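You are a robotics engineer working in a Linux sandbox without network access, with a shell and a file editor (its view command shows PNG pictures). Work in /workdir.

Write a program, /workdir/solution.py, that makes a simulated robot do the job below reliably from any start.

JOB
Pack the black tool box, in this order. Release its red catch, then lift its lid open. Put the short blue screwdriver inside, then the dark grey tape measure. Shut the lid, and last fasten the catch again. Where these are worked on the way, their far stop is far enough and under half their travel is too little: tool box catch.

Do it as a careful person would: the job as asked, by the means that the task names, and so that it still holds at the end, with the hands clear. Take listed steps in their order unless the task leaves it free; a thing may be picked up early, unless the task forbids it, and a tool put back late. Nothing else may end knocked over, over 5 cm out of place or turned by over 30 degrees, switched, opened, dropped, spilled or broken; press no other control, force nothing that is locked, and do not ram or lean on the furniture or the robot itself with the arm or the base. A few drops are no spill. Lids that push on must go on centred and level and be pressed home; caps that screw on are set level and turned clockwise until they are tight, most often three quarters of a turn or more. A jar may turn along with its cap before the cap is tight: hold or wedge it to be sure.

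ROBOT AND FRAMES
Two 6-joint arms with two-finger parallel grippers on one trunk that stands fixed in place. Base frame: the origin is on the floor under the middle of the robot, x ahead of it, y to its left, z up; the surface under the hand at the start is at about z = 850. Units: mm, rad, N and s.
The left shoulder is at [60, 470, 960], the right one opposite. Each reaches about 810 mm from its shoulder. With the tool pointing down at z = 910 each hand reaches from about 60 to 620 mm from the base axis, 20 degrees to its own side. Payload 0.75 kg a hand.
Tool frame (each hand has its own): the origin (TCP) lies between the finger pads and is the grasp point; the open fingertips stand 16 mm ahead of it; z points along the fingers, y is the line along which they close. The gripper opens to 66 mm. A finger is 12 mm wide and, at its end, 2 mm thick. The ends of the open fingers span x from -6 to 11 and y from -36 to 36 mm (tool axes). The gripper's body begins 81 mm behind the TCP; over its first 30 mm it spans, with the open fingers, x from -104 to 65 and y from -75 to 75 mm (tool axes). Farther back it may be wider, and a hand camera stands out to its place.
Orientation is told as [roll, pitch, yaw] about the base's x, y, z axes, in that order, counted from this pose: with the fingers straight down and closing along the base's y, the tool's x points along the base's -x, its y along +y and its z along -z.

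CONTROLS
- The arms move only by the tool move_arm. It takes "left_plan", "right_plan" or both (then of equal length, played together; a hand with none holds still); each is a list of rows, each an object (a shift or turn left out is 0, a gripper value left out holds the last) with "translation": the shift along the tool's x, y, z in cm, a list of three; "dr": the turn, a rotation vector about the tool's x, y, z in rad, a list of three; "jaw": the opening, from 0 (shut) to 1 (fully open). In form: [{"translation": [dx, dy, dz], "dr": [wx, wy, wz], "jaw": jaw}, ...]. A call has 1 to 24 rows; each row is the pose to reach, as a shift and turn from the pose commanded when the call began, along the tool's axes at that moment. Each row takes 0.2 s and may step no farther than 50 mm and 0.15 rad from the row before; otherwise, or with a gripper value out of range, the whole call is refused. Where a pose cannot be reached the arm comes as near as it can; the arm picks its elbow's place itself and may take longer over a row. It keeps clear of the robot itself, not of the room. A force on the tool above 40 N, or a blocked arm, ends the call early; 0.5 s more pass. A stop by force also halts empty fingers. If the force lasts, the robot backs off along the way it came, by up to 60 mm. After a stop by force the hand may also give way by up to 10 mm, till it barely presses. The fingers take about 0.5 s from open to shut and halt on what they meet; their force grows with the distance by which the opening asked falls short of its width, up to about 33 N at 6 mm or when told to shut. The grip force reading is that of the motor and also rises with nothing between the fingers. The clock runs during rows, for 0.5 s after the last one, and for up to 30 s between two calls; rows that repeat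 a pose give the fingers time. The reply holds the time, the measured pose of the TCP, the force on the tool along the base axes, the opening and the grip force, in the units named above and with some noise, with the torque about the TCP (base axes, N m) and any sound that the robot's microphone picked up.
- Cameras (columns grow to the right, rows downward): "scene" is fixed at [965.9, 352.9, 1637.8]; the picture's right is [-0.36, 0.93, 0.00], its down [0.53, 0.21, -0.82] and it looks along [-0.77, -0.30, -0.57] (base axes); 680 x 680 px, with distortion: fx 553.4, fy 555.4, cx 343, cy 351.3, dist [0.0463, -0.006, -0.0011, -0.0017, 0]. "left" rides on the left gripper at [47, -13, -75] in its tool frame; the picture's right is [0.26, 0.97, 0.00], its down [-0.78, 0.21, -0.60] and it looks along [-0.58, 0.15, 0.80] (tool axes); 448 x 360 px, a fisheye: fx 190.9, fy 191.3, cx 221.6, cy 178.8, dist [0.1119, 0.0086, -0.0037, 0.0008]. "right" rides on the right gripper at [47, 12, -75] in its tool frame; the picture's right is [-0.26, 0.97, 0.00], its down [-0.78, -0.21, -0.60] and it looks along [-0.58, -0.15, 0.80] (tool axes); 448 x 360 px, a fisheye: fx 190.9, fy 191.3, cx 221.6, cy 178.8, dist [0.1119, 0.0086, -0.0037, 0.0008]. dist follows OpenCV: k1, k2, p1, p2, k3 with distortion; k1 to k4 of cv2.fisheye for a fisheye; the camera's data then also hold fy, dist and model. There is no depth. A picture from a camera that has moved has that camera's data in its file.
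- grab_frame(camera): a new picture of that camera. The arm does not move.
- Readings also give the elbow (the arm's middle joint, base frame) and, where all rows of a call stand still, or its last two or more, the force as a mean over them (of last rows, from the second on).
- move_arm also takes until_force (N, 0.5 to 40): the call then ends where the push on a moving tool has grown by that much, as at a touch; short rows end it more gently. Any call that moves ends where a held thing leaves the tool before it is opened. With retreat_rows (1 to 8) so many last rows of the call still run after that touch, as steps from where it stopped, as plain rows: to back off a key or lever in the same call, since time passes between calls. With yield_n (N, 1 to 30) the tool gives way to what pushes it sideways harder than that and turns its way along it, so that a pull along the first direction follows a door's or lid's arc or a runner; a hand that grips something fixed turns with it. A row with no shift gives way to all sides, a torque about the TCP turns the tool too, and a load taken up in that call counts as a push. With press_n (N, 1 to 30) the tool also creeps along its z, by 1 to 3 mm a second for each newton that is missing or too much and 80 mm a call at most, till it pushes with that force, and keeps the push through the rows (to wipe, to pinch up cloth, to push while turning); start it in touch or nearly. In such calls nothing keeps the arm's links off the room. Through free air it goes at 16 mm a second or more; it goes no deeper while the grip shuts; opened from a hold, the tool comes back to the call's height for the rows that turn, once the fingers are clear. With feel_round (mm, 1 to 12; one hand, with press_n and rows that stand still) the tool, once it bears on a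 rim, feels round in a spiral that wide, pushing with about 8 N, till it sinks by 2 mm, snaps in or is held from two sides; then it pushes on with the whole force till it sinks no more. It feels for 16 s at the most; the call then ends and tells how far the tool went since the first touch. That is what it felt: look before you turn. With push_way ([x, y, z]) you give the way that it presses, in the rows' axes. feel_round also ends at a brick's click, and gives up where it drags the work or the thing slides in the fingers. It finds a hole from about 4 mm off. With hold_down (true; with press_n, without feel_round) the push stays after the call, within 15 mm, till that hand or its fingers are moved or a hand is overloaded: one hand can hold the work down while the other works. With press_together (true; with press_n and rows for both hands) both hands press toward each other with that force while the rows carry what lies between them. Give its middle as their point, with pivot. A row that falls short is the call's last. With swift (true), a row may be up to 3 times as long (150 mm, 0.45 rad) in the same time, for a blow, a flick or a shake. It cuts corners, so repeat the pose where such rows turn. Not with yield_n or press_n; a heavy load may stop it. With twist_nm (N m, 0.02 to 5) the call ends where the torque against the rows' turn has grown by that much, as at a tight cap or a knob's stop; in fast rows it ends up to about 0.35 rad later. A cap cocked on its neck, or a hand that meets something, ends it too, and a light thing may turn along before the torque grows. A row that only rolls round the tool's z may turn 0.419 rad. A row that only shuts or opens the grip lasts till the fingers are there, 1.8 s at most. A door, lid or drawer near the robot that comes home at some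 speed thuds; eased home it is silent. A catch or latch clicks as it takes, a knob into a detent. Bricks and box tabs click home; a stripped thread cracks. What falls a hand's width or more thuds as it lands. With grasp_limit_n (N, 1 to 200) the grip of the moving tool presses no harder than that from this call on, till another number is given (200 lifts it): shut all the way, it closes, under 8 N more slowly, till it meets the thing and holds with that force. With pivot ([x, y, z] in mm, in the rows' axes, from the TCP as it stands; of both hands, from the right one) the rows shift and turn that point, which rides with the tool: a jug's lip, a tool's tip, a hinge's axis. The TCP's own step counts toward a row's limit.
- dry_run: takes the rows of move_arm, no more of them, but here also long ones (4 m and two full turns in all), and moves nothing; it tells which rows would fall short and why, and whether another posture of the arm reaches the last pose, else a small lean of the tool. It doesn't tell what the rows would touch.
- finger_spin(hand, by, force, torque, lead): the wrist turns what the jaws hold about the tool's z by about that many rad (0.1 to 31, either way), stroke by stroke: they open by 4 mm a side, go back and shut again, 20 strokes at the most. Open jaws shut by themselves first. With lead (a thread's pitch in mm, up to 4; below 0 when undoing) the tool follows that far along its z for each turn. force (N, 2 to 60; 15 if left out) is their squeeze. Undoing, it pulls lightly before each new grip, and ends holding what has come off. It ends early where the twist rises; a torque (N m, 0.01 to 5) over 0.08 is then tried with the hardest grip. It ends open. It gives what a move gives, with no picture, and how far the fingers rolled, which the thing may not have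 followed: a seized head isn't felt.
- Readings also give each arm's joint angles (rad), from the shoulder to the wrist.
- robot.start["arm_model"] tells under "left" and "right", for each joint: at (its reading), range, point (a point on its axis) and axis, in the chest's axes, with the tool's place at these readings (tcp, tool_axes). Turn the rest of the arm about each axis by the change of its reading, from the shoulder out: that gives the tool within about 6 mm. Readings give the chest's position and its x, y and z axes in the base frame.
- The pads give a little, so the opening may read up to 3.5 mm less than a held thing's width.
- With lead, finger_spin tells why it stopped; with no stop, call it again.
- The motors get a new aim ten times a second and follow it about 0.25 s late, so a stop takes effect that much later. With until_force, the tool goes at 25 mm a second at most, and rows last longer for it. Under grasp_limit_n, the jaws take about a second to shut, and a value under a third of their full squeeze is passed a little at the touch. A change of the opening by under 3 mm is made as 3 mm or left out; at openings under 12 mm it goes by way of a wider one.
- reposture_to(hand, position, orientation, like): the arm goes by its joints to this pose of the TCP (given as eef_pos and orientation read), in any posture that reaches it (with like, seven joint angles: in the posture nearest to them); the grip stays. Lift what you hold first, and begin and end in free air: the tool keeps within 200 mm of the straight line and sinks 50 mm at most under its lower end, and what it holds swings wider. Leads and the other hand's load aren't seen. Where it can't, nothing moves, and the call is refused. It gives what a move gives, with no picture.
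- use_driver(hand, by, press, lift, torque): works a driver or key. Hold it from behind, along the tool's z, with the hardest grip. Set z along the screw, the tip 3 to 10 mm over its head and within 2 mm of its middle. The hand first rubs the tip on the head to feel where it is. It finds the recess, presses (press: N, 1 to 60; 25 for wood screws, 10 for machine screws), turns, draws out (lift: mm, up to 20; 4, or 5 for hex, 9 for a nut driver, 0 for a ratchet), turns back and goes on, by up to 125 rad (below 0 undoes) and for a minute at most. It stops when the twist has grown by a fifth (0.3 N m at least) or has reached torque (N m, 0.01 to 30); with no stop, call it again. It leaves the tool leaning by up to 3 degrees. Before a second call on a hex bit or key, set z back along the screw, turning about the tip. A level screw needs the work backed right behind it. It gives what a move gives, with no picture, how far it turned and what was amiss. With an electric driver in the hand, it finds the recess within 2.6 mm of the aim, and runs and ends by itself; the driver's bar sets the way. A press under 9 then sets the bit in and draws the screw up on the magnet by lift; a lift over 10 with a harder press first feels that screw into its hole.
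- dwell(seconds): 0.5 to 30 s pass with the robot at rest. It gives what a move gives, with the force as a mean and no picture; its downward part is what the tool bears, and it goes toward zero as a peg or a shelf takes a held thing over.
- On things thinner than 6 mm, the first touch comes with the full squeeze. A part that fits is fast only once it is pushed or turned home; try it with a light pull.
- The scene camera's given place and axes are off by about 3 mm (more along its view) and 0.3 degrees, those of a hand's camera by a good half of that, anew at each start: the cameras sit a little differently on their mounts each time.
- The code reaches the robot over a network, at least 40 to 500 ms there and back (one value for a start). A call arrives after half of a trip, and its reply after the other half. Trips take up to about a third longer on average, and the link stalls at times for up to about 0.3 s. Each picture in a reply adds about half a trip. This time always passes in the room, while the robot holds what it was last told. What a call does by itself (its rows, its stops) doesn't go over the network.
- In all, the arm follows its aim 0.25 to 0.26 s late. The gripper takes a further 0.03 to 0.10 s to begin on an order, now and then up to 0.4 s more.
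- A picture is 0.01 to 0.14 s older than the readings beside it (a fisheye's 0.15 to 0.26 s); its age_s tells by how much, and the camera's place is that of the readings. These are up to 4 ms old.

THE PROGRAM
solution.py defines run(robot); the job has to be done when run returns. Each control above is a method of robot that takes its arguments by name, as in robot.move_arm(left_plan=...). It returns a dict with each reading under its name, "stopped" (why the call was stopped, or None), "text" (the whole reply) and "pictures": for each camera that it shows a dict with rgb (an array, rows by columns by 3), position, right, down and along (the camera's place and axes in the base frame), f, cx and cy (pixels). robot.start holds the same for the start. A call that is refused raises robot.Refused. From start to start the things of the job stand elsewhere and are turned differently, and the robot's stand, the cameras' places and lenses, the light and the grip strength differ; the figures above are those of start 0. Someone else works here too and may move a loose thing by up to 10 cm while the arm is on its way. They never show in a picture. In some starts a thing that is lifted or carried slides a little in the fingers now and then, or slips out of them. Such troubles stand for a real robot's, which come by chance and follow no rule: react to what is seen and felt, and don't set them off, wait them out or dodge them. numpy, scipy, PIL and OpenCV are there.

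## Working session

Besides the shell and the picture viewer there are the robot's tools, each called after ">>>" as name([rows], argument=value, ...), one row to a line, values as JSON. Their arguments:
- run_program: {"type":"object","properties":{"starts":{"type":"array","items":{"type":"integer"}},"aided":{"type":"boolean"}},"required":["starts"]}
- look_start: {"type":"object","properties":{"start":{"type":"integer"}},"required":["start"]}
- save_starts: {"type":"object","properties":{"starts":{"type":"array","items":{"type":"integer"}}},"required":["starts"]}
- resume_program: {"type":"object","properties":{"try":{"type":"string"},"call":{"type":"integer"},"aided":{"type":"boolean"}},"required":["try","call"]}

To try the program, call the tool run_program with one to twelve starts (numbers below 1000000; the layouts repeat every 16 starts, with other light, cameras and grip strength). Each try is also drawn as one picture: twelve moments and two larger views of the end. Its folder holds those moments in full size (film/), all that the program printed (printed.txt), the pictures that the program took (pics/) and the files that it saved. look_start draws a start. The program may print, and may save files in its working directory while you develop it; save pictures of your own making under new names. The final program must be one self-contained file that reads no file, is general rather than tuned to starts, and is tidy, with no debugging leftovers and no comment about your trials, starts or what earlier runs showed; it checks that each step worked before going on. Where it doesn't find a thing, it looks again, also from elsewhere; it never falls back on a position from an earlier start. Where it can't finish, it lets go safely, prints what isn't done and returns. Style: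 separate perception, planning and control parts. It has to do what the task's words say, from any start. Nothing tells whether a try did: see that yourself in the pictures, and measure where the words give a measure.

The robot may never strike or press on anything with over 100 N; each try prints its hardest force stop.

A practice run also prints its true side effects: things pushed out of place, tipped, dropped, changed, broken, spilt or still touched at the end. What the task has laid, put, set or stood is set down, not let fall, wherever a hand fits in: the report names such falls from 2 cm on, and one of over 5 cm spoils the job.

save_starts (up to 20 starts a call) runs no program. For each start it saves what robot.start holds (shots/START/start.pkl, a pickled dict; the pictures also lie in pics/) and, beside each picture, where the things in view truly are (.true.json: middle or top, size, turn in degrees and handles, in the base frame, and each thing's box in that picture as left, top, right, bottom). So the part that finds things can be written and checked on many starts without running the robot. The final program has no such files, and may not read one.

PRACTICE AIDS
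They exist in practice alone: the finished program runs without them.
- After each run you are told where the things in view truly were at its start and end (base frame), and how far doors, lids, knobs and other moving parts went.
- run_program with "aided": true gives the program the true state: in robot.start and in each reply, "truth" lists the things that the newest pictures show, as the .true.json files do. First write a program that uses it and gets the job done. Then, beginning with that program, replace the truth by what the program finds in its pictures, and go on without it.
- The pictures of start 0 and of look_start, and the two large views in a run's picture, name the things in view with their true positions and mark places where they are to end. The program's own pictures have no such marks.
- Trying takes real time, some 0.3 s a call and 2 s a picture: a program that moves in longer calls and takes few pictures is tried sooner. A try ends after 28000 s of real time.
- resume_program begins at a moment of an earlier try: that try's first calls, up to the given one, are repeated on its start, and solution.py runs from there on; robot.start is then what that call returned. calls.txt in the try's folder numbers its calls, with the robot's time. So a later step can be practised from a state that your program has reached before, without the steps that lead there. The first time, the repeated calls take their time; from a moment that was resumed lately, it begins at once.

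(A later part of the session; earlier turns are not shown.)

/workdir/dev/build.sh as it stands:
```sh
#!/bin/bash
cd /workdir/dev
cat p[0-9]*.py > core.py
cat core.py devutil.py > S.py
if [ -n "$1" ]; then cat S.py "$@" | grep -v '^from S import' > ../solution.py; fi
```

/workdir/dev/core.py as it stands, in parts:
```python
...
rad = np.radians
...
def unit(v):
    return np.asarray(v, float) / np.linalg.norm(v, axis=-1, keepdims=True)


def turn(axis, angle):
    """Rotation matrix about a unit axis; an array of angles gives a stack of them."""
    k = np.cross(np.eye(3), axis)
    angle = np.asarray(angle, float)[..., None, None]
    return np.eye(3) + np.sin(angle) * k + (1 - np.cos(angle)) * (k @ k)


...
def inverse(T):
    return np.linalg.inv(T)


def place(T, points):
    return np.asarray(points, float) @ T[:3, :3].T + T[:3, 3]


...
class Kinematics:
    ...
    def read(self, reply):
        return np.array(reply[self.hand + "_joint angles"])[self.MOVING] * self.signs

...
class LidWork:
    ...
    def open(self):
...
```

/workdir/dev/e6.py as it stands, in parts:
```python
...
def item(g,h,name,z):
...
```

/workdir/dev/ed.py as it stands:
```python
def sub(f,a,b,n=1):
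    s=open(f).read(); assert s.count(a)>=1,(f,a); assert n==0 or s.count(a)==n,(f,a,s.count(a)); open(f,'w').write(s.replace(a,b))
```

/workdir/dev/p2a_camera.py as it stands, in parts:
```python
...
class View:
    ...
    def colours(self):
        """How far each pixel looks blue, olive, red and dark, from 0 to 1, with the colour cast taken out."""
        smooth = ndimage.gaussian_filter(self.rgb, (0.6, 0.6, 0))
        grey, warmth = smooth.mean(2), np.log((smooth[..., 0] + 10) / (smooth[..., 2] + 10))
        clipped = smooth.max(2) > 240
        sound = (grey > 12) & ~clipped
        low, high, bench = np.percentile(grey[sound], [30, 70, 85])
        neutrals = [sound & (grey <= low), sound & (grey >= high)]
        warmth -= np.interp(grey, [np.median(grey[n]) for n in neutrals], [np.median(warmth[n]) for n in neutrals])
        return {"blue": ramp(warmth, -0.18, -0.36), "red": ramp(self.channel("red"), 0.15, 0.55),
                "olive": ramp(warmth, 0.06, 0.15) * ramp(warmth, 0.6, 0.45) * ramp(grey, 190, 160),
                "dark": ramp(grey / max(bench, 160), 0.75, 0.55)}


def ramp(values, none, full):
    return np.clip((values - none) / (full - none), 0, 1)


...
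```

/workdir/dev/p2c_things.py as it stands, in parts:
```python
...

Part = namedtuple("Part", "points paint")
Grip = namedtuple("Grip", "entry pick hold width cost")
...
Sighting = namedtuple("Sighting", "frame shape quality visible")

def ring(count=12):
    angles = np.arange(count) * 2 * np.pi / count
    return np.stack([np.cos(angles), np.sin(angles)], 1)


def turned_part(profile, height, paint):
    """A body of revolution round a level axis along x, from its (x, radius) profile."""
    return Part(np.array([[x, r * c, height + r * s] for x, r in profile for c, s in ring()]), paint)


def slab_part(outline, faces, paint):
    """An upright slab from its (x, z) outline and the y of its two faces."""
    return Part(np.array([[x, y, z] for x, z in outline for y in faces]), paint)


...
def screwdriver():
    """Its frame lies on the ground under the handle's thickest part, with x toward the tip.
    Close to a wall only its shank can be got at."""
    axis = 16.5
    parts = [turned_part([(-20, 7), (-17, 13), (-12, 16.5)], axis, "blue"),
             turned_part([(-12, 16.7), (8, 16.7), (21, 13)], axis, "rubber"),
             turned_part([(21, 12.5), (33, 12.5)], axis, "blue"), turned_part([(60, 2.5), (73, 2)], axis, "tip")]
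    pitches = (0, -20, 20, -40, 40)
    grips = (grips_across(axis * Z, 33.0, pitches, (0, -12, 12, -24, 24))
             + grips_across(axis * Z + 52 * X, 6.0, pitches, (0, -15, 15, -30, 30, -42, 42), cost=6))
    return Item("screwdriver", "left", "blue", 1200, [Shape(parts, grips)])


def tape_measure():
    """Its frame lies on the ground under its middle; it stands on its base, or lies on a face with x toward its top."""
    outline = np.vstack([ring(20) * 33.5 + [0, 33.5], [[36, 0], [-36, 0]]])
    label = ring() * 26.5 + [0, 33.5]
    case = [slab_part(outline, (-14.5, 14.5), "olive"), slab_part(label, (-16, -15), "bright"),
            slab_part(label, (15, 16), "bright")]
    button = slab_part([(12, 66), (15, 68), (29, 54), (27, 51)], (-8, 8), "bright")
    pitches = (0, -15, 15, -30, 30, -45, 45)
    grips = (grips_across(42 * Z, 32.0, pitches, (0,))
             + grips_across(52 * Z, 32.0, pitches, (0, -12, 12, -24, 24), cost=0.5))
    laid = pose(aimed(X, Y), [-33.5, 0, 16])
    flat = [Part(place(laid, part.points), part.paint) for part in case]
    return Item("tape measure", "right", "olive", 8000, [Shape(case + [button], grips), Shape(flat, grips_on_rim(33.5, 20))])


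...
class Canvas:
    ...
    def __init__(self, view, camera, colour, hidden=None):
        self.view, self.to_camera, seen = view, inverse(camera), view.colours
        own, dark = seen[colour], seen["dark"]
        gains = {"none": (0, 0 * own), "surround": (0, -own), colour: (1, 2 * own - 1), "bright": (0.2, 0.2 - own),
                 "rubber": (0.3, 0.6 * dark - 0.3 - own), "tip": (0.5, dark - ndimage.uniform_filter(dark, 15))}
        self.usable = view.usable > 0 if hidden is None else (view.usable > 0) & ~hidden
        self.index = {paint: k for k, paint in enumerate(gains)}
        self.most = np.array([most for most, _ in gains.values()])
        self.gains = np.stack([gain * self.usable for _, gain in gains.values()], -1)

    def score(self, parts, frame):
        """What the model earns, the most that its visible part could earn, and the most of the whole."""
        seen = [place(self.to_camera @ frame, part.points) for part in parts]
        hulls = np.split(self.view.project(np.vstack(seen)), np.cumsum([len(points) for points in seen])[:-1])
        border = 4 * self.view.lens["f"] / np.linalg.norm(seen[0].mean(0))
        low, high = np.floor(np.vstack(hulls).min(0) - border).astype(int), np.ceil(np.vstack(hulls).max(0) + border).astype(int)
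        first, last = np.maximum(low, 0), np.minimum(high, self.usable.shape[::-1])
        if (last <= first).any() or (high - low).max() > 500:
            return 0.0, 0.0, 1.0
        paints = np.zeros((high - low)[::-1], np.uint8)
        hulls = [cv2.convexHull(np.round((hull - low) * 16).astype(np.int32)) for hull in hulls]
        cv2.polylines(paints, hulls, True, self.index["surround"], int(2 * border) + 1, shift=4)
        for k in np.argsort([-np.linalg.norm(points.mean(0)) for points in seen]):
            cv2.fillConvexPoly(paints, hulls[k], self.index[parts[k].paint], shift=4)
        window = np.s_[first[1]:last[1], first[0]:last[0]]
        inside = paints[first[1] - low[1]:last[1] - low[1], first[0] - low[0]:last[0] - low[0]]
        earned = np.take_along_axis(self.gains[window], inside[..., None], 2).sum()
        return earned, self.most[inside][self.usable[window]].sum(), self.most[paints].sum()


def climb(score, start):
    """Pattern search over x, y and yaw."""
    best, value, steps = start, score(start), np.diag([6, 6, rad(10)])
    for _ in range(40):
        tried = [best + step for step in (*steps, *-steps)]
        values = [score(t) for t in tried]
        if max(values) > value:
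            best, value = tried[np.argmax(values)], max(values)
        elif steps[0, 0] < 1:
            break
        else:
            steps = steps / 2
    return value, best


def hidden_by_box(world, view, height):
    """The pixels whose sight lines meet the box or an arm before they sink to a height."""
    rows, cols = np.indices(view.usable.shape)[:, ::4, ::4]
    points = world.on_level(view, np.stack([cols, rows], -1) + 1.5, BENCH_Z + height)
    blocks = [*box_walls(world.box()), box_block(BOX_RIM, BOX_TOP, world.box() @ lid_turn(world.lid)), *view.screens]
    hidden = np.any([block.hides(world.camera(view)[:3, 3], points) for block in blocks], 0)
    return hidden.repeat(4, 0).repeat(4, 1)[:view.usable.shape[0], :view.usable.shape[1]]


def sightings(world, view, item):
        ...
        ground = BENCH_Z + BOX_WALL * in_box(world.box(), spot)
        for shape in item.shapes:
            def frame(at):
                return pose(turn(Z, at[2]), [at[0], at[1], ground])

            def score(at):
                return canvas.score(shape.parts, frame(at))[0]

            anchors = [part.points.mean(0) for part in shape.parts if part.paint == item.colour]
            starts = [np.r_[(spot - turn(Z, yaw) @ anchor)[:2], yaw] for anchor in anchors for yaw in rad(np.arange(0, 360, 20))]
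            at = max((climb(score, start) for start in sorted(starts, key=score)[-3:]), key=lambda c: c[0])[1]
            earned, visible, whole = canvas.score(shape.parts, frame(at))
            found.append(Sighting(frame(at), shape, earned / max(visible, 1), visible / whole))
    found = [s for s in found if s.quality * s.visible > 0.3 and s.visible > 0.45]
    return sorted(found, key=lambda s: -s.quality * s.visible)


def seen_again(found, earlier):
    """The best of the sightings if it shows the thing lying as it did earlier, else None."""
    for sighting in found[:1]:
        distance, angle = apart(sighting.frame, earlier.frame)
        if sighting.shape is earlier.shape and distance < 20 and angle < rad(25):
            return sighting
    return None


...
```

```bash
cd /workdir/dev && python - <<'E'
from ed import sub
f='p2c_things.py'
sub(f,'Part = namedtuple("Part", "points paint")','Part = namedtuple("Part", "points paint outward", defaults=[np.zeros(3)])')
sub(f,'''def turned_part(profile, height, paint):
    """A body of revolution round a level axis along x, from its (x, radius) profile."""
    return Part(np.array([[x, r * c, height + r * s] for x, r in profile for c, s in ring()]), paint)


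def slab_part(outline, faces, paint):
    """An upright slab from its (x, z) outline and the y of its two faces."""
    return Part(np.array([[x, y, z] for x, z in outline for y in faces]), paint)
''','''def turned(profile, height):
    """A body of revolution round a level axis along x, from its (x, radius) profile."""
    return np.array([[x, r * c, height + r * s] for x, r in profile for c, s in ring()])


def slab(outline, faces):
    """An upright slab from its (x, z) outline and the y of its two faces."""
    return np.array([[x, y, z] for x, z in outline for y in faces])
''')
sub(f,'def ring(count=12):','def ring(count=16):')
sub(f,'''    parts = [turned_part([(-20, 7), (-17, 13), (-12, 16.5)], axis, "blue"),
             turned_part([(-12, 16.7), (8, 16.7), (21, 13)], axis, "rubber"),
             turned_part([(21, 12.5), (33, 12.5)], axis, "blue"), turned_part([(60, 2.5), (73, 2)], axis, "tip")]
''','''    parts = [Part(turned([(-12, 16.7), (8, 16.7), (21, 13)], axis), "rubber"),
             Part(turned([(-20, 7), (-17, 13), (-12, 16.5)], axis), "blue", -X),
             Part(turned([(21, 12.5), (33, 12.5)], axis), "blue", X), Part(turned([(33, 3), (73, 2.5)], axis), "steel", X)]
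''')
sub(f,'''    case = [slab_part(outline, (-14.5, 14.5), "olive"), slab_part(label, (-16, -15), "bright"),
            slab_part(label, (15, 16), "bright")]
    button = slab_part([(12, 66), (15, 68), (29, 54), (27, 51)], (-8, 8), "bright")
''','''    case = [Part(slab(outline, (-14.5, 14.5)), "olive"), Part(slab(label, (-14.5, -16)), "bright", -Y),
            Part(slab(label, (14.5, 16)), "bright", Y)]
    button = Part(slab([(12, 65), (15, 68), (29, 54), (27, 51)], (-8, 8)), "bright", unit([1, 0, 1]))
''')
sub(f,'Part(place(laid, part.points), part.paint) for','Part(place(laid, part.points), part.paint, laid[:3, :3] @ part.outward) for')
sub(f,'"tip": (0.5, dark - ndimage.uniform_filter(dark, 15))}','"steel": (0.7, seen["streak"] - 0.3 - own)}')
sub(f,'''        for k in np.argsort([-np.linalg.norm(points.mean(0)) for points in seen]):
''','''        eye = inverse(self.to_camera @ frame)[:3, 3]
        in_front = np.sign([eye @ part.outward - (part.points @ part.outward).min() for part in parts])
        for k in np.argsort(in_front * np.arange(len(parts))):
''')
sub('p2a_camera.py','''"dark": ramp(grey / max(bench, 160), 0.75, 0.55)}''','''"dark": ramp(grey / max(bench, 160), 0.75, 0.55),
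                "streak": ramp(np.abs(np.log((grey + 10) / (cv2.medianBlur(grey.astype(np.uint8), 21) + 10.0))), 0.05, 0.25)}''')
s=open(f).read()
a=s.index('def climb'); b=s.index('def hidden_by_box')
s=s[:a]+'''def climb(score, start, coarsest, finest):
    """Pattern search over x, y and yaw, with steps that shrink between two sizes in mm."""
    best, value, size = start, score(start), coarsest
    for _ in range(40):
        steps = size * np.diag([1, 1, rad(2)])
        tried = [best + step for step in (*steps, *-steps)]
        values = [score(t) for t in tried]
        if max(values) > value:
            best, value = tried[np.argmax(values)], max(values)
        elif size <= finest:
            break
        else:
            size /= 2
    return best


'''+s[b:]
a=s.index('            anchors = ['); b=s.index('def seen_again')
s=s[:a]+'''            anchors = [part.points.mean(0) for part in shape.parts if part.paint == item.colour]
            starts = [max((np.r_[(spot - turn(Z, yaw) @ anchor)[:2], yaw] for anchor in anchors
                           for yaw in rad(sector + np.array([0, 15, 30]))), key=score) for sector in range(0, 360, 45)]
            rough = sorted((climb(score, start, 6, 3) for start in starts), key=score)
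            at = max((climb(score, start, 1.5, 0.75) for start in rough[-2:]), key=score)
            earned, visible, whole = canvas.score(shape.parts, frame(at))
            if earned > 0.3 * whole and visible > 0.45 * whole:
                found.append((earned * distance ** 2, Sighting(frame(at), shape, earned / visible, visible / whole)))
    return [sighting for _, sighting in sorted(found, key=lambda f: -f[0])]


'''+s[b:]
open(f,'w').write(s)
E
./build.sh; python bench.py
```

```text
s {'ok': 140, 'BAD': 3, 'MISS': 0, 'FALSE': 0, 'none': 25} yaw [2. 4.] pos [ 5. 11.] q [0.36 0.45 0.59] time [0.31 1.63]
  010_start37:33:s(B,0.74,6,10) 010_start39:15:s(B,0.54,3,-11) 013_start34:18:s(B,0.45,14,32)
t {'ok': 162, 'BAD': 1, 'MISS': 1, 'FALSE': 0, 'none': 28} yaw [1. 4.] pos [ 3. 10.] q [0.35 0.54 0.78] time [0.41 1.29]
  010_start36:19:t(B,0.46,6,89) 012_start43:23:t(M,0,0,0)
```

```bash
cd /workdir/dev; ls -la; wc -l p*.py; cat build.sh; cat dbg.py; cat drop.py; cat st.sh; cat tl.py
```

```text
total 428
drwxr-xr-x 2 agent agent  4096 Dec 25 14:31 .
drwxr-xr-x 8 agent agent  4096 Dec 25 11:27 ..
-rw-r--r-- 1 agent agent 89733 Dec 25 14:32 S.py
-rw-r--r-- 1 agent agent  2076 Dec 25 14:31 bench.py
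-rwxr-xr-x 1 agent agent   166 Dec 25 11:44 build.sh
-rw-r--r-- 1 agent agent 85224 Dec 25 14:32 core.py
-rw-r--r-- 1 agent agent  1899 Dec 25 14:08 dbg.py
-rw-r--r-- 1 agent agent  4509 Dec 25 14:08 devutil.py
-rw-r--r-- 1 agent agent  1153 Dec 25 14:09 drop.py
-rw-r--r-- 1 agent agent   951 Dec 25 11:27 e1.py
-rw-r--r-- 1 agent agent  1507 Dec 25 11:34 e2.py
-rw-r--r-- 1 agent agent   838 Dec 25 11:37 e3.py
-rw-r--r-- 1 agent agent   594 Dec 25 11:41 e4.py
-rw-r--r-- 1 agent agent  2110 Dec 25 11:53 e5.py
-rw-r--r-- 1 agent agent  4363 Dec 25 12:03 e6.py
-rw-r--r-- 1 agent agent   151 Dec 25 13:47 ed.py
-rw-r--r-- 1 agent agent  1705 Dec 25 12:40 f1.py
-rw-r--r-- 1 agent agent   832 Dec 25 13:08 f2.py
-rw-r--r-- 1 agent agent  1645 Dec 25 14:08 f3.py
-rw-r--r-- 1 agent agent  4491 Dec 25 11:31 fit.py
-rw-r--r-- 1 agent agent  1004 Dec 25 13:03 fr.py
-rw-r--r-- 1 agent agent   788 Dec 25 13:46 fs.py
-rw-r--r-- 1 agent agent   767 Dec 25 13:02 hd.py
-rw-r--r-- 1 agent agent  1169 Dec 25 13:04 hl.py
-rw-r--r-- 1 agent agent  1052 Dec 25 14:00 ih.py
-rw-r--r-- 1 agent agent   759 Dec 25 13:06 it.py
-rw-r--r-- 1 agent agent  4154 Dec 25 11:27 lib.py
-rwxr-xr-x 1 agent agent    99 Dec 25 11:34 mk.sh
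-rw-r--r-- 1 agent agent   952 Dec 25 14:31 mkb.py
-rw-r--r-- 1 agent agent  7845 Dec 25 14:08 p1_geometry.py
-rw-r--r-- 1 agent agent  5597 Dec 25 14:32 p2a_camera.py
-rw-r--r-- 1 agent agent 13922 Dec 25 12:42 p2b_world.py
-rw-r--r-- 1 agent agent 10831 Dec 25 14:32 p2c_things.py
-rw-r--r-- 1 agent agent 10555 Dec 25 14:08 p3a_planning.py
-rw-r--r-- 1 agent agent  5493 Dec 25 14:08 p3b_strokes.py
-rw-r--r-- 1 agent agent  6975 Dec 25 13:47 p4_control.py
-rw-r--r-- 1 agent agent  7190 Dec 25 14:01 p5_rig.py
-rw-r--r-- 1 agent agent 16816 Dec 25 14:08 p6_job.py
-rw-r--r-- 1 agent agent  4571 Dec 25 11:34 rig.py
-rw-r--r-- 1 agent agent  1034 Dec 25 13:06 rim.py
-rwxr-xr-x 1 agent agent   272 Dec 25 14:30 st.sh
-rw-r--r-- 1 agent agent   750 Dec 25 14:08 sv.py
-rw-r--r-- 1 agent agent   383 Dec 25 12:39 t.py
-rw-r--r-- 1 agent agent  1335 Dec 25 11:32 t2.py
-rw-r--r-- 1 agent agent  1368 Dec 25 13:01 tl.py
  218 p1_geometry.py
  108 p2a_camera.py
  266 p2b_world.py
  195 p2c_things.py
  189 p3a_planning.py
  109 p3b_strokes.py
  160 p4_control.py
  151 p5_rig.py
  380 p6_job.py
 1776 total
#!/bin/bash
cd /workdir/dev
cat p[0-9]*.py > core.py
cat core.py devutil.py > S.py
if [ -n "$1" ]; then cat S.py "$@" | grep -v '^from S import' > ../solution.py; fi
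from S import *
def wrap(cls,name,post=None):
    f=getattr(cls,name)
    def g(self,*a,**k):
        note(f'> {name}',*[x if isinstance(x,str) else (round(float(deg(x))) if isinstance(x,float) else getattr(x,'name','')) for x in a])
        r=f(self,*a,**k)
        if post: post(self,r,*a)
        return r
    setattr(cls,name,g)
def T(n): return thing(LOG.get('truth'),n)
for n in ('open','shut','_take_edge','_take_handle','_swing_edge','_lower_handle','_confirm','_slip_out'): wrap(LidWork,n)
wrap(LidWork,'_raise_handle',lambda s,r,*a: note('  lid est',deg(s.world.lid).round(1)))
wrap(CatchWork,'_push'); wrap(CatchWork,'_measure',lambda s,r,*a: note('  CATCH est',deg(s.world.catch).round(1),'true',T('tool box catch').get('now')))
for n in ('stow','_pick','_put','_find','_lower','_release'): wrap(Stowing,n)
wrap(Stowing,'_choose_grip',lambda s,r,*a: note('  grip',r and (r[0],r[1].width,r[1].pick[:3,2:].T.round(2).tolist())))
wrap(Rig,'find_box')
_fit=World.fit
def fit(self,views,with_tab=True,tries=4000):
    f=_fit(self,views,with_tab,tries)
    if tries==4000:
        tb=truth_box(LOG['truth']) if T('tool box catch') and T('tool box lid') else None
        note('  FIT',f and np.round([f.share,f.score,f.surprise],2).tolist(),f and deg(f.state[4:6]).round(1).tolist(),'err',f and tb is not None and np.r_[f.state[:2]-tb[:2],deg((f.state[3]-tb[3]+np.pi)%(2*np.pi)-np.pi)].round(1).tolist())
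    return f
World.fit=fit
_sightings=sightings
def sightings(world,view,item):
    r=_sightings(world,view,item); x=T('stubby screwdriver' if item.name[0]=='s' else 'tape measure')
    note('  SEE',item.name[:4],x.get('handles',[x.get('centre')])[0],x.get('yaw'),x.get('tilt'),[(s.frame[:2,3].round().tolist(),round(deg(np.arctan2(s.frame[1,0],s.frame[0,0]))),int(s.shape.grips[0].width),round(float(s.quality),2),round(float(s.visible),2)) for s in r[:3]])
    return r
run=guarded(run)
from S import *
_put=Stowing._put; DONE=set()
def put(self,held):
    key=len(held.shape.grips)>60 and held.grip.width!=32
    if key in DONE: return _put(self,held)
    DONE.add(key); arm=self.rig.arms[held.hand]; K=arm.kinematics; P=self.rig.planners[held.hand]
    note('> FORCED DROP')
    if key:
        box=self.world.box(); rng=np.random.default_rng(int(arm.tool[0,3])); yaw0=rng.uniform(-30,30)
        yaw,x=choices(rad(np.array([0,180])+yaw0),[-20,10,40])
        spots=box@pose(turn(Z,yaw),np.stack([x,0*x+end_of(box,held.hand)*172,0*x+150],1))@held.grip.hold
        st=P.stroke([Station(spots,0*x,self._surroundings(held.hand))],47,near=arm.q,stiffness=.02)
        self._carry(held,st.postures[0])
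    else:
        F=arm.tool@inverse(held.grip.hold); away=np.sign(F[1,1])*-1
        c=[K.posture(about(F[:3,0],F[:3,3]+33*Z,rad(a))@shift(0,-25,-20)@arm.tool) for a in (40,-40)]
        c=np.array(c); cost=P.strain(c,self._surroundings(held.hand))
        arm.follow([c[np.argmin(cost)]],12)
    arm.set_gap(66); self.rig.withdraw(held.hand)
    return False
Stowing._put=put
def stop(self): raise SystemError('enough')
LidWork.shut=stop
#!/bin/bash
# st.sh RUN FROM N : stow log
sed -n "/$2/,\$p" ../runs/$1/notes.txt | grep -v '  view\|FIT\|> _find\|> _choose\|> open\|\[\]$' | sed 's/move_arm //; s/stop=None//; s/ *70.0 105.0//; s/; the commanded.*one//; s/\.0\([],]\)/\1/g' | cut -c1-200 | head -${3:-40}
from S import *
import re
def timeline(d,thr=3.5):
    L=pickle.load(open(glob.glob(f'/workdir/runs/{d}/log.pkl')[0],'rb'))
    calls=iter(L['calls']); step=''; last=None; print('==',d)
    for l in open(f'/workdir/runs/{d}/notes.txt'):
        l=l.rstrip()
        if l.startswith('>'): step=l[2:]
        elif l.startswith('  view'): view=l.split()[1]
        elif l.startswith('  FIT'):
            m=re.match(r'  FIT \[([\d.]+), ([\d.]+), ([\d.]+)\]',l)
            if not m or float(m[1])<0.7 or float(m[3])>4: print('   ',step,'view',view,l)
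        elif re.match(r'  c\d',l):
            r=next(calls)[2]; t=r.get('truth'); msg=''
            if t and thing(t,'tool box catch') and thing(t,'tool box lid'):
                b=truth_box(t)
                if last is not None:
                    dd=b-last; dd[3]=deg((dd[3]+np.pi)%(2*np.pi)-np.pi)
                    if np.hypot(dd[0],dd[1])+2*abs(dd[3])>thr: msg=f'BOX {dd[0]:.0f},{dd[1]:.0f},{dd[3]:.1f}'
                last=b
            if r['stopped']: msg+=' STOP'
            if 'OOR' in l: msg+=' OOR'
            if "['" in l: msg+=' '+l[l.index("['"):l.index("']")][-40:]
            w=l.split()
            if msg: print('   ',step,w[0],w[2],w[3],msg,'lid',w[-1])
if __name__=='__main__':
    for d in sys.argv[1:]:
        for p in sorted(glob.glob('/workdir/runs/'+d)): timeline(p.split('/')[-1])
```

```bash
cd /workdir/dev; cat p6_job.py
```

```text
# ======================================================================================
# The job
# ======================================================================================

class CatchWork:
    """Releases and fastens the catch."""

    def __init__(self, rig):
        self.rig, self.world = rig, rig.world

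    def turn_to(self, goal):
        """Pushes the catch to one of its stops, until a picture shows it there."""
        self._measure()
        for tolerance in rad([6, 6, 12]):
            if abs(self.world.catch - goal) > rad(6):
                self._measure(self._push(goal))
            if abs(self.world.catch - goal) < tolerance:
                return
        raise Trouble("the catch doesn't reach its stop")

    def _push(self, goal):
        rig = self.rig
        start = np.clip(self.world.catch + rad(-10 if goal else 10), 0, CATCH_STOP)

        def stations(hand):
            box = self.world.box()
            return catch_stations(box, start, goal, [MAST, BENCH, *BACK_CORNERS, *box_obstacles(box, 0)])

        hand = min(HANDS, key=lambda hand: rig.planners[hand].stroke(stations(hand), CATCH_GAP).cost)
        rig.park(other(hand))
        arm, postures = rig.arms[hand], rig.take_up(hand, lambda: stations(hand), CATCH_GAP)
        if arm.follow(postures[1:-2], 7):
            arm.push_home(postures[-3])
            arm.follow(postures[-2:], 12)
        else:
            rig.withdraw(hand)
        rig.box_nudged()
        return hand

    def _views(self, hand):
        """Views of the catch: from a hand that is at it, from each hand above it, and from the scene camera."""
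        if hand:
            yield self.rig.hand_view(hand)
        spot = place(self.world.box(), [BOX_HALF_DEPTH + 70, 0, 0])
        for looker in HANDS[::-1] if hand == "right" or (not hand and spot[1] < 0) else HANDS:
            self.rig.park(other(looker))
            yield self.rig.look_down(looker, spot, 260)
        self.rig.park(looker)
        yield self.rig.scene_view()

    def _measure(self, hand=None):
        for view in filter(None, self._views(hand)):
            if view.name in HANDS and not self.rig.align(view, with_tab=False):
                raise Trouble("the box doesn't look as expected")
            angle = catch_angle(self.world, view)
            if angle is not None:
                self.world.assume(World.CATCH_ANGLE, np.clip(angle, 0, CATCH_STOP), rad(3))
                return
        raise Trouble("the catch isn't to be seen")


class LidWork:
    """Opens and shuts the lid, which falls when let go. The handle is out of reach on much of its way,
    so one hand works the lowest part by the handle and the other carries the lid's edge through the rest."""

    def __init__(self, rig):
        self.rig, self.world = rig, rig.world

    def open(self):
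        if self.world.lid > LID_STOP / 2:
            return
        lifter, carrier = self._share()
        self.rig.park(carrier)
        lift = self._take_handle(lifter, HANDOVER)
        try:
            self._raise_handle(lifter, lift[1:])
            swing = self._take_edge(carrier, LID_STOP)
        except Trouble:
            self.rig.withdraw(carrier)
            self._lower_handle(lifter, lift[-2::-1])
            raise
        self.rig.arms[carrier].nudge(2 * LID_SAG)
        self._let_go(lifter)
        self.rig.park(lifter)
        self._swing_edge(carrier, swing[1:-1])
        self.rig.arms[carrier].follow(swing[-1:], 15)
        self._confirm(carrier, LID_STOP)

    def shut(self):
        if self.world.lid < LID_STOP / 2:
            return
        lifter, carrier = self._share()
        self.rig.park(lifter)
        swing = self._take_edge(carrier, HANDOVER + rad(3))
        self._swing_edge(carrier, swing[1:-1])
        self.world.assume(World.LID_ANGLE, HANDOVER - rad(3), rad(3))
        try:
            lower = self._take_handle(lifter, 0)
        except Trouble:
            self.rig.withdraw(lifter)
            self.rig.park(lifter)
            self._swing_edge(carrier, swing[-2::-1])
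            self.world.assume(World.LID_ANGLE, LID_STOP, rad(1))
            raise
        self.rig.arms[lifter].nudge(1.5 * LID_SAG)
        self._slip_out(carrier)
        self._lower_handle(lifter, lower[1:])
        self._confirm(lifter, 0)

    def _share(self):
        """The hand for the handle and the hand for the edge."""
        box, fixtures, planners = self.world.box(), [MAST, BENCH_THINGS, *BACK_CORNERS], self.rig.planners

        def cost(lifter):
            lift = planners[lifter].stroke(handle_stations(box, lifter, (0, HANDOVER), fixtures), HANDLE_GAP)
            carry = planners[other(lifter)].stroke(fork_stations(box, other(lifter), (HANDOVER, LID_STOP), fixtures), FORK_GAP)
            return lift.cost + carry.cost

        lifter = min(HANDS, key=cost)
        return lifter, other(lifter)

    def _take_edge(self, hand, goal):
        fixtures = self.rig.fixtures(hand) + [BENCH]
        return self.rig.take_up(hand, lambda: fork_stations(self.world.box(), hand, (self.world.lid, goal), fixtures), FORK_GAP)

    def _swing_edge(self, hand, postures):
        arm = self.rig.arms[hand]
        if not arm.follow(postures, 12):
            raise Trouble("the lid doesn't follow")
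        arm.settle(postures[-1], within=5, tries=2)
        self.rig.box_nudged()

    def _slip_out(self, hand):
        """Takes the finger from under the lid; it sinks clear first, or it would drag the box along."""
        under = -(self.world.box() @ lid_turn(self.world.lid))[:3, 2]
        self.rig.arms[hand].step(under * (FORK_GAP - BOX_TOP + BOX_RIM) / 2)
        self.rig.withdraw(hand)

    def _take_handle(self, hand, goal):
        fixtures, arm = self.rig.fixtures(hand), self.rig.arms[hand]
        postures = self.rig.take_up(hand, lambda: handle_stations(self.world.box(), hand, (self.world.lid, goal), fixtures), HANDLE_GAP)
        arm.set_gap(0)
        self._check_handle(hand)
        return postures[:-1]

    def _check_handle(self, hand):
        if not HANDLE_RADIUS < self.rig.arms[hand].gap < 3 * HANDLE_RADIUS:
            self.rig.arms[hand].set_gap(HANDLE_GAP)
            raise Trouble("the handle isn't between the fingers")

    def _raise_handle(self, hand, postures):
        """Lifts the handle until the other hand's finger fits under the lid."""
        arm = self.rig.arms[hand]
        arm.follow(postures, 7, rise=LID_SAG)
        for _ in range(3):
            if handle_angle(arm.tool) < HANDOVER - rad(5):
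                arm.nudge(LID_SAG)
        self.world.assume(World.LID_ANGLE, handle_angle(arm.tool), rad(3))
        self.rig.box_nudged(5)
        self._check_handle(hand)
        if self.world.lid < HANDOVER - rad(10):
            raise Trouble("the lid doesn't come up")

    def _lower_handle(self, hand, postures):
        arm = self.rig.arms[hand]
        arm.follow(postures, 4, rise=LID_SAG / 2)
        arm.nudge(-LID_SAG)
        self.world.assume(World.LID_ANGLE, 0, 1e-4)
        self.rig.box_nudged(5)
        self._let_go(hand)

    def _let_go(self, hand):
        self.rig.arms[hand].set_gap(HANDLE_GAP)
        self.rig.withdraw(hand)

    def _confirm(self, hand, angle):
        self.world.assume(World.LID_ANGLE, angle, 1e-4)
        if not self.rig.align(self.rig.hand_view(hand)):
            raise Trouble("the lid isn't where it should be")


Held = namedtuple("Held", "hand shape grip lift")


class Stowing:
    """Finds a loose thing, picks it up and sets it down in the open box."""

    def __init__(self, rig):
        self.rig, self.world = rig, rig.world
        self.stowed = []

    def stow(self, item):
        """Goes on until a picture shows the thing in the box; one that slipped is found and taken again."""
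        sighting, was_set_down = self._find(item), False
        for _ in range(8):
            inside = in_box(self.world.box(), sighting.frame[:3, 3])
            choice = None if inside and was_set_down else self._choose_grip(item, sighting)
            if choice is None and inside:
                self.stowed.append(bounding_block(sighting.shape, sighting.frame))
                return
            if choice is None:
                raise Trouble(f"the {item.name} lies where no hand can grip it")
            hand, held = choice[0], self._pick(item, sighting, *choice)
            was_set_down = held is not None and self._put(held)
            sighting = self._find(item, self.rig.hand_view(hand), self.rig.arms[hand].tool[:3, 3])
        raise Trouble(f"the {item.name} doesn't stay in the hand")

    def _views(self, item, last_place):
        """Views of where the thing was last, of the bench round the box, and into the box."""
        box = self.world.box()
        for hand in (item.hand, other(item.hand)):
            self.rig.park(other(hand))
            end = place(box, [0, end_of(box, hand) * BOX_HALF_LENGTH, 0])
            beside = [end + [x, side_of(hand) * y, 0] for x, y in
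                      ((0, 150), (140, 120), (-110, 120), (50, 330), (0, -100), (210, -100), (-160, -100))]
            for point in ([] if last_place is None else [last_place]) + beside:
                yield self.rig.look_down(hand, point, 270)
            self.rig.park(hand)
            yield self.rig.scene_view()

    def _find(self, item, first_view=None, last_place=None):
        for view in filter(None, chain([first_view], self._views(item, last_place))):
            for sighting in sightings(self.world, view, item):
                return sighting
        raise Trouble(f"the {item.name} can't be found")

    def _surroundings(self, hand):
        obstacles = box_obstacles(self.world.box(), self.world.lid, floor=False)
        return obstacles + [catch_obstacle(self.world.box())] + self.rig.fixtures(hand) + self.stowed

    def _stow_stroke(self, hand, shape, grip, stiffness=0.02):
        stations = stow_stations(self.world.box(), hand, grip.hold, self._surroundings(hand))
        return self.rig.planners[hand].stroke(stations, open_gap(grip.width, RELEASE_PLAY), load_points(shape, grip.hold),
                                              room=30, near=self.rig.arms[hand].q, stiffness=stiffness)

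    def _pick_stroke(self, hand, sighting, grip):
        stations = pick_stations(sighting.frame, grip, self._surroundings(hand))
        return self.rig.planners[hand].stroke(stations, open_gap(grip.width), room=14)

    def _choose_grip(self, item, sighting):
        """The hand and the grip that serve best both for picking up and for setting down; None if there is none."""
        shape = sighting.shape
        for hand in (item.hand, other(item.hand)):
            self.rig.park(other(hand))
            costs = [grip.cost + self._pick_stroke(hand, sighting, grip).cost for grip in shape.grips]
            best, least = None, np.inf
            for k in np.argsort(costs)[:10]:
                if costs[k] + 2 < least:
                    total = costs[k] + self._stow_stroke(hand, shape, shape.grips[k]).cost
                    best, least = (k, total) if total < least else (best, least)
            if best is not None:
                return hand, shape.grips[best]
        return None

    def _close_in(self, item, sighting, hand, grip):
        """Comes down on the thing in stages and looks at each. Gives the postures that pick it up,
        or None if it isn't where it was."""
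        for stage, enough in ((0, np.inf), (1, 0.8), (1, 0.6), (1, 0.45)):
            postures = self._pick_stroke(hand, sighting, grip).postures
            if postures is None:
                return None
            self.rig.travel(hand, postures[stage], open_gap(grip.width), low=True)
            seen = seen_again(sightings(self.world, self.rig.hand_view(hand), item), sighting)
            if seen is None:
                return None
            if seen.visible > enough and apart(seen.frame, sighting.frame)[0] < 8:
                newest = self._pick_stroke(hand, seen, grip).postures
                return postures if newest is None else newest
            sighting = seen
        return None

    def _pick(self, item, sighting, hand, grip):
        """Grips and lifts the thing; None if it got away."""
        arm, postures = self.rig.arms[hand], self._close_in(item, sighting, hand, grip)
        if postures is None:
            return None
        held = Held(hand, sighting.shape, grip, postures[3:])
        if arm.follow(postures[1:3], 12):
            arm.settle(postures[2], tries=3)
            if not np.allclose(grip.entry, grip.pick):
                arm.follow(postures[3:4], 4)
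                arm.settle(postures[3], tries=2)
            arm.set_gap(0)
            if self._holds(held):
                arm.follow(postures[4:], 15)
                if self._holds(held):
                    return held
        arm.set_gap(open_gap(grip.width))
        self.rig.withdraw(hand)
        return None

    def _holds(self, held):
        return max(held.grip.width - 11, 1.2) < self.rig.arms[held.hand].gap < held.grip.width + 11

    def _put(self, held):
        """Carries the thing over the rim and lets go of it on the box's floor. False if it slipped on the way.
        If it can't be got in, it is set down where it was."""
        try:
            for _ in range(3):
                postures = self._over_box(held)
                if not self._holds(held) or self._lower(held, postures):
                    return self._release(held, postures)
                self.rig.arms[held.hand].follow(postures[:1], 20)
                self.rig.box_nudged(5)
            raise Trouble("something is in the way in the box")
        except Trouble:
            if not self._holds(held):
                return self._release(held, [])
            self._carry(held, held.lift[1])
            self._lower(held, held.lift[::-1])
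            self._release(held, held.lift[::-1])
            raise

    def _carry(self, held, goal):
        self.rig.travel(held.hand, goal, load=load_points(held.shape, held.grip.hold), low=True)

    def _over_box(self, held):
        """Brings the thing over its spot, sighting what shows of the box from there. Gives the way down."""
        arm = self.rig.arms[held.hand]
        for looks in range(4):
            postures = self._stow_stroke(held.hand, held.shape, held.grip, stiffness=1 if looks else 0.02).postures
            if postures is None:
                break
            if looks and apart(arm.tool, arm.kinematics.tool(postures[0]))[0] < 25:
                return postures
            self._carry(held, postures[0])
            self.rig.align(self.rig.hand_view(held.hand, place(inverse(held.grip.hold), shape_points(held.shape))))
        raise Trouble("no room is found in the box")

    def _lower(self, held, postures):
        """Lowers the thing through the postures. False if it is held up on the way."""
        arm = self.rig.arms[held.hand]
        arm.follow(postures, 12)
        goal = arm.kinematics.tool(postures[-1])[2, 3]
        if 3 < arm.tool[2, 3] - goal:
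            arm.nudge(-8)
        return arm.tool[2, 3] - goal < 12 or not self._holds(held)

    def _release(self, held, postures):
        """Opens the fingers and goes back up the way that led down. False if the thing had slipped before."""
        arm, was_held = self.rig.arms[held.hand], self._holds(held)
        arm.set_gap(open_gap(held.grip.width, RELEASE_PLAY))
        if len(postures):
            arm.follow(postures[-2::-1] if was_held else postures[:1], 20)
        return was_held


def accomplish(rig, name, step):
    """Does one step. After a trouble the hands come clear and the box is found afresh before another go."""
    for attempt in range(4):
        try:
            if attempt:
                rig.stand_clear()
                rig.find_box((0, LID_STOP))
            step()
            return True
        except Trouble as trouble:
            print(f"While trying to {name}: {trouble}.")
    return False


def run(robot):
    rig = Rig(robot)
    catch, lid, stowing = CatchWork(rig), LidWork(rig), Stowing(rig)

    def pack(item):
        lid.open()
        stowing.stow(item)

    steps = [("find the tool box", lambda: rig.box_found or rig.find_box((0,))),
             ("release the catch", lambda: catch.turn_to(CATCH_STOP)),
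             ("open the lid", lid.open),
             ("put the screwdriver in", lambda: pack(screwdriver())),
             ("put the tape measure in", lambda: pack(tape_measure())),
             ("shut the lid", lid.shut),
             ("fasten the catch", lambda: catch.turn_to(0))]
    while steps and accomplish(rig, *steps[0]):
        del steps[0]
    rig.stand_clear()
    print("Not done: " + ", ".join(name for name, _ in steps) + "." if steps else "The tool box is packed and fastened.")
```

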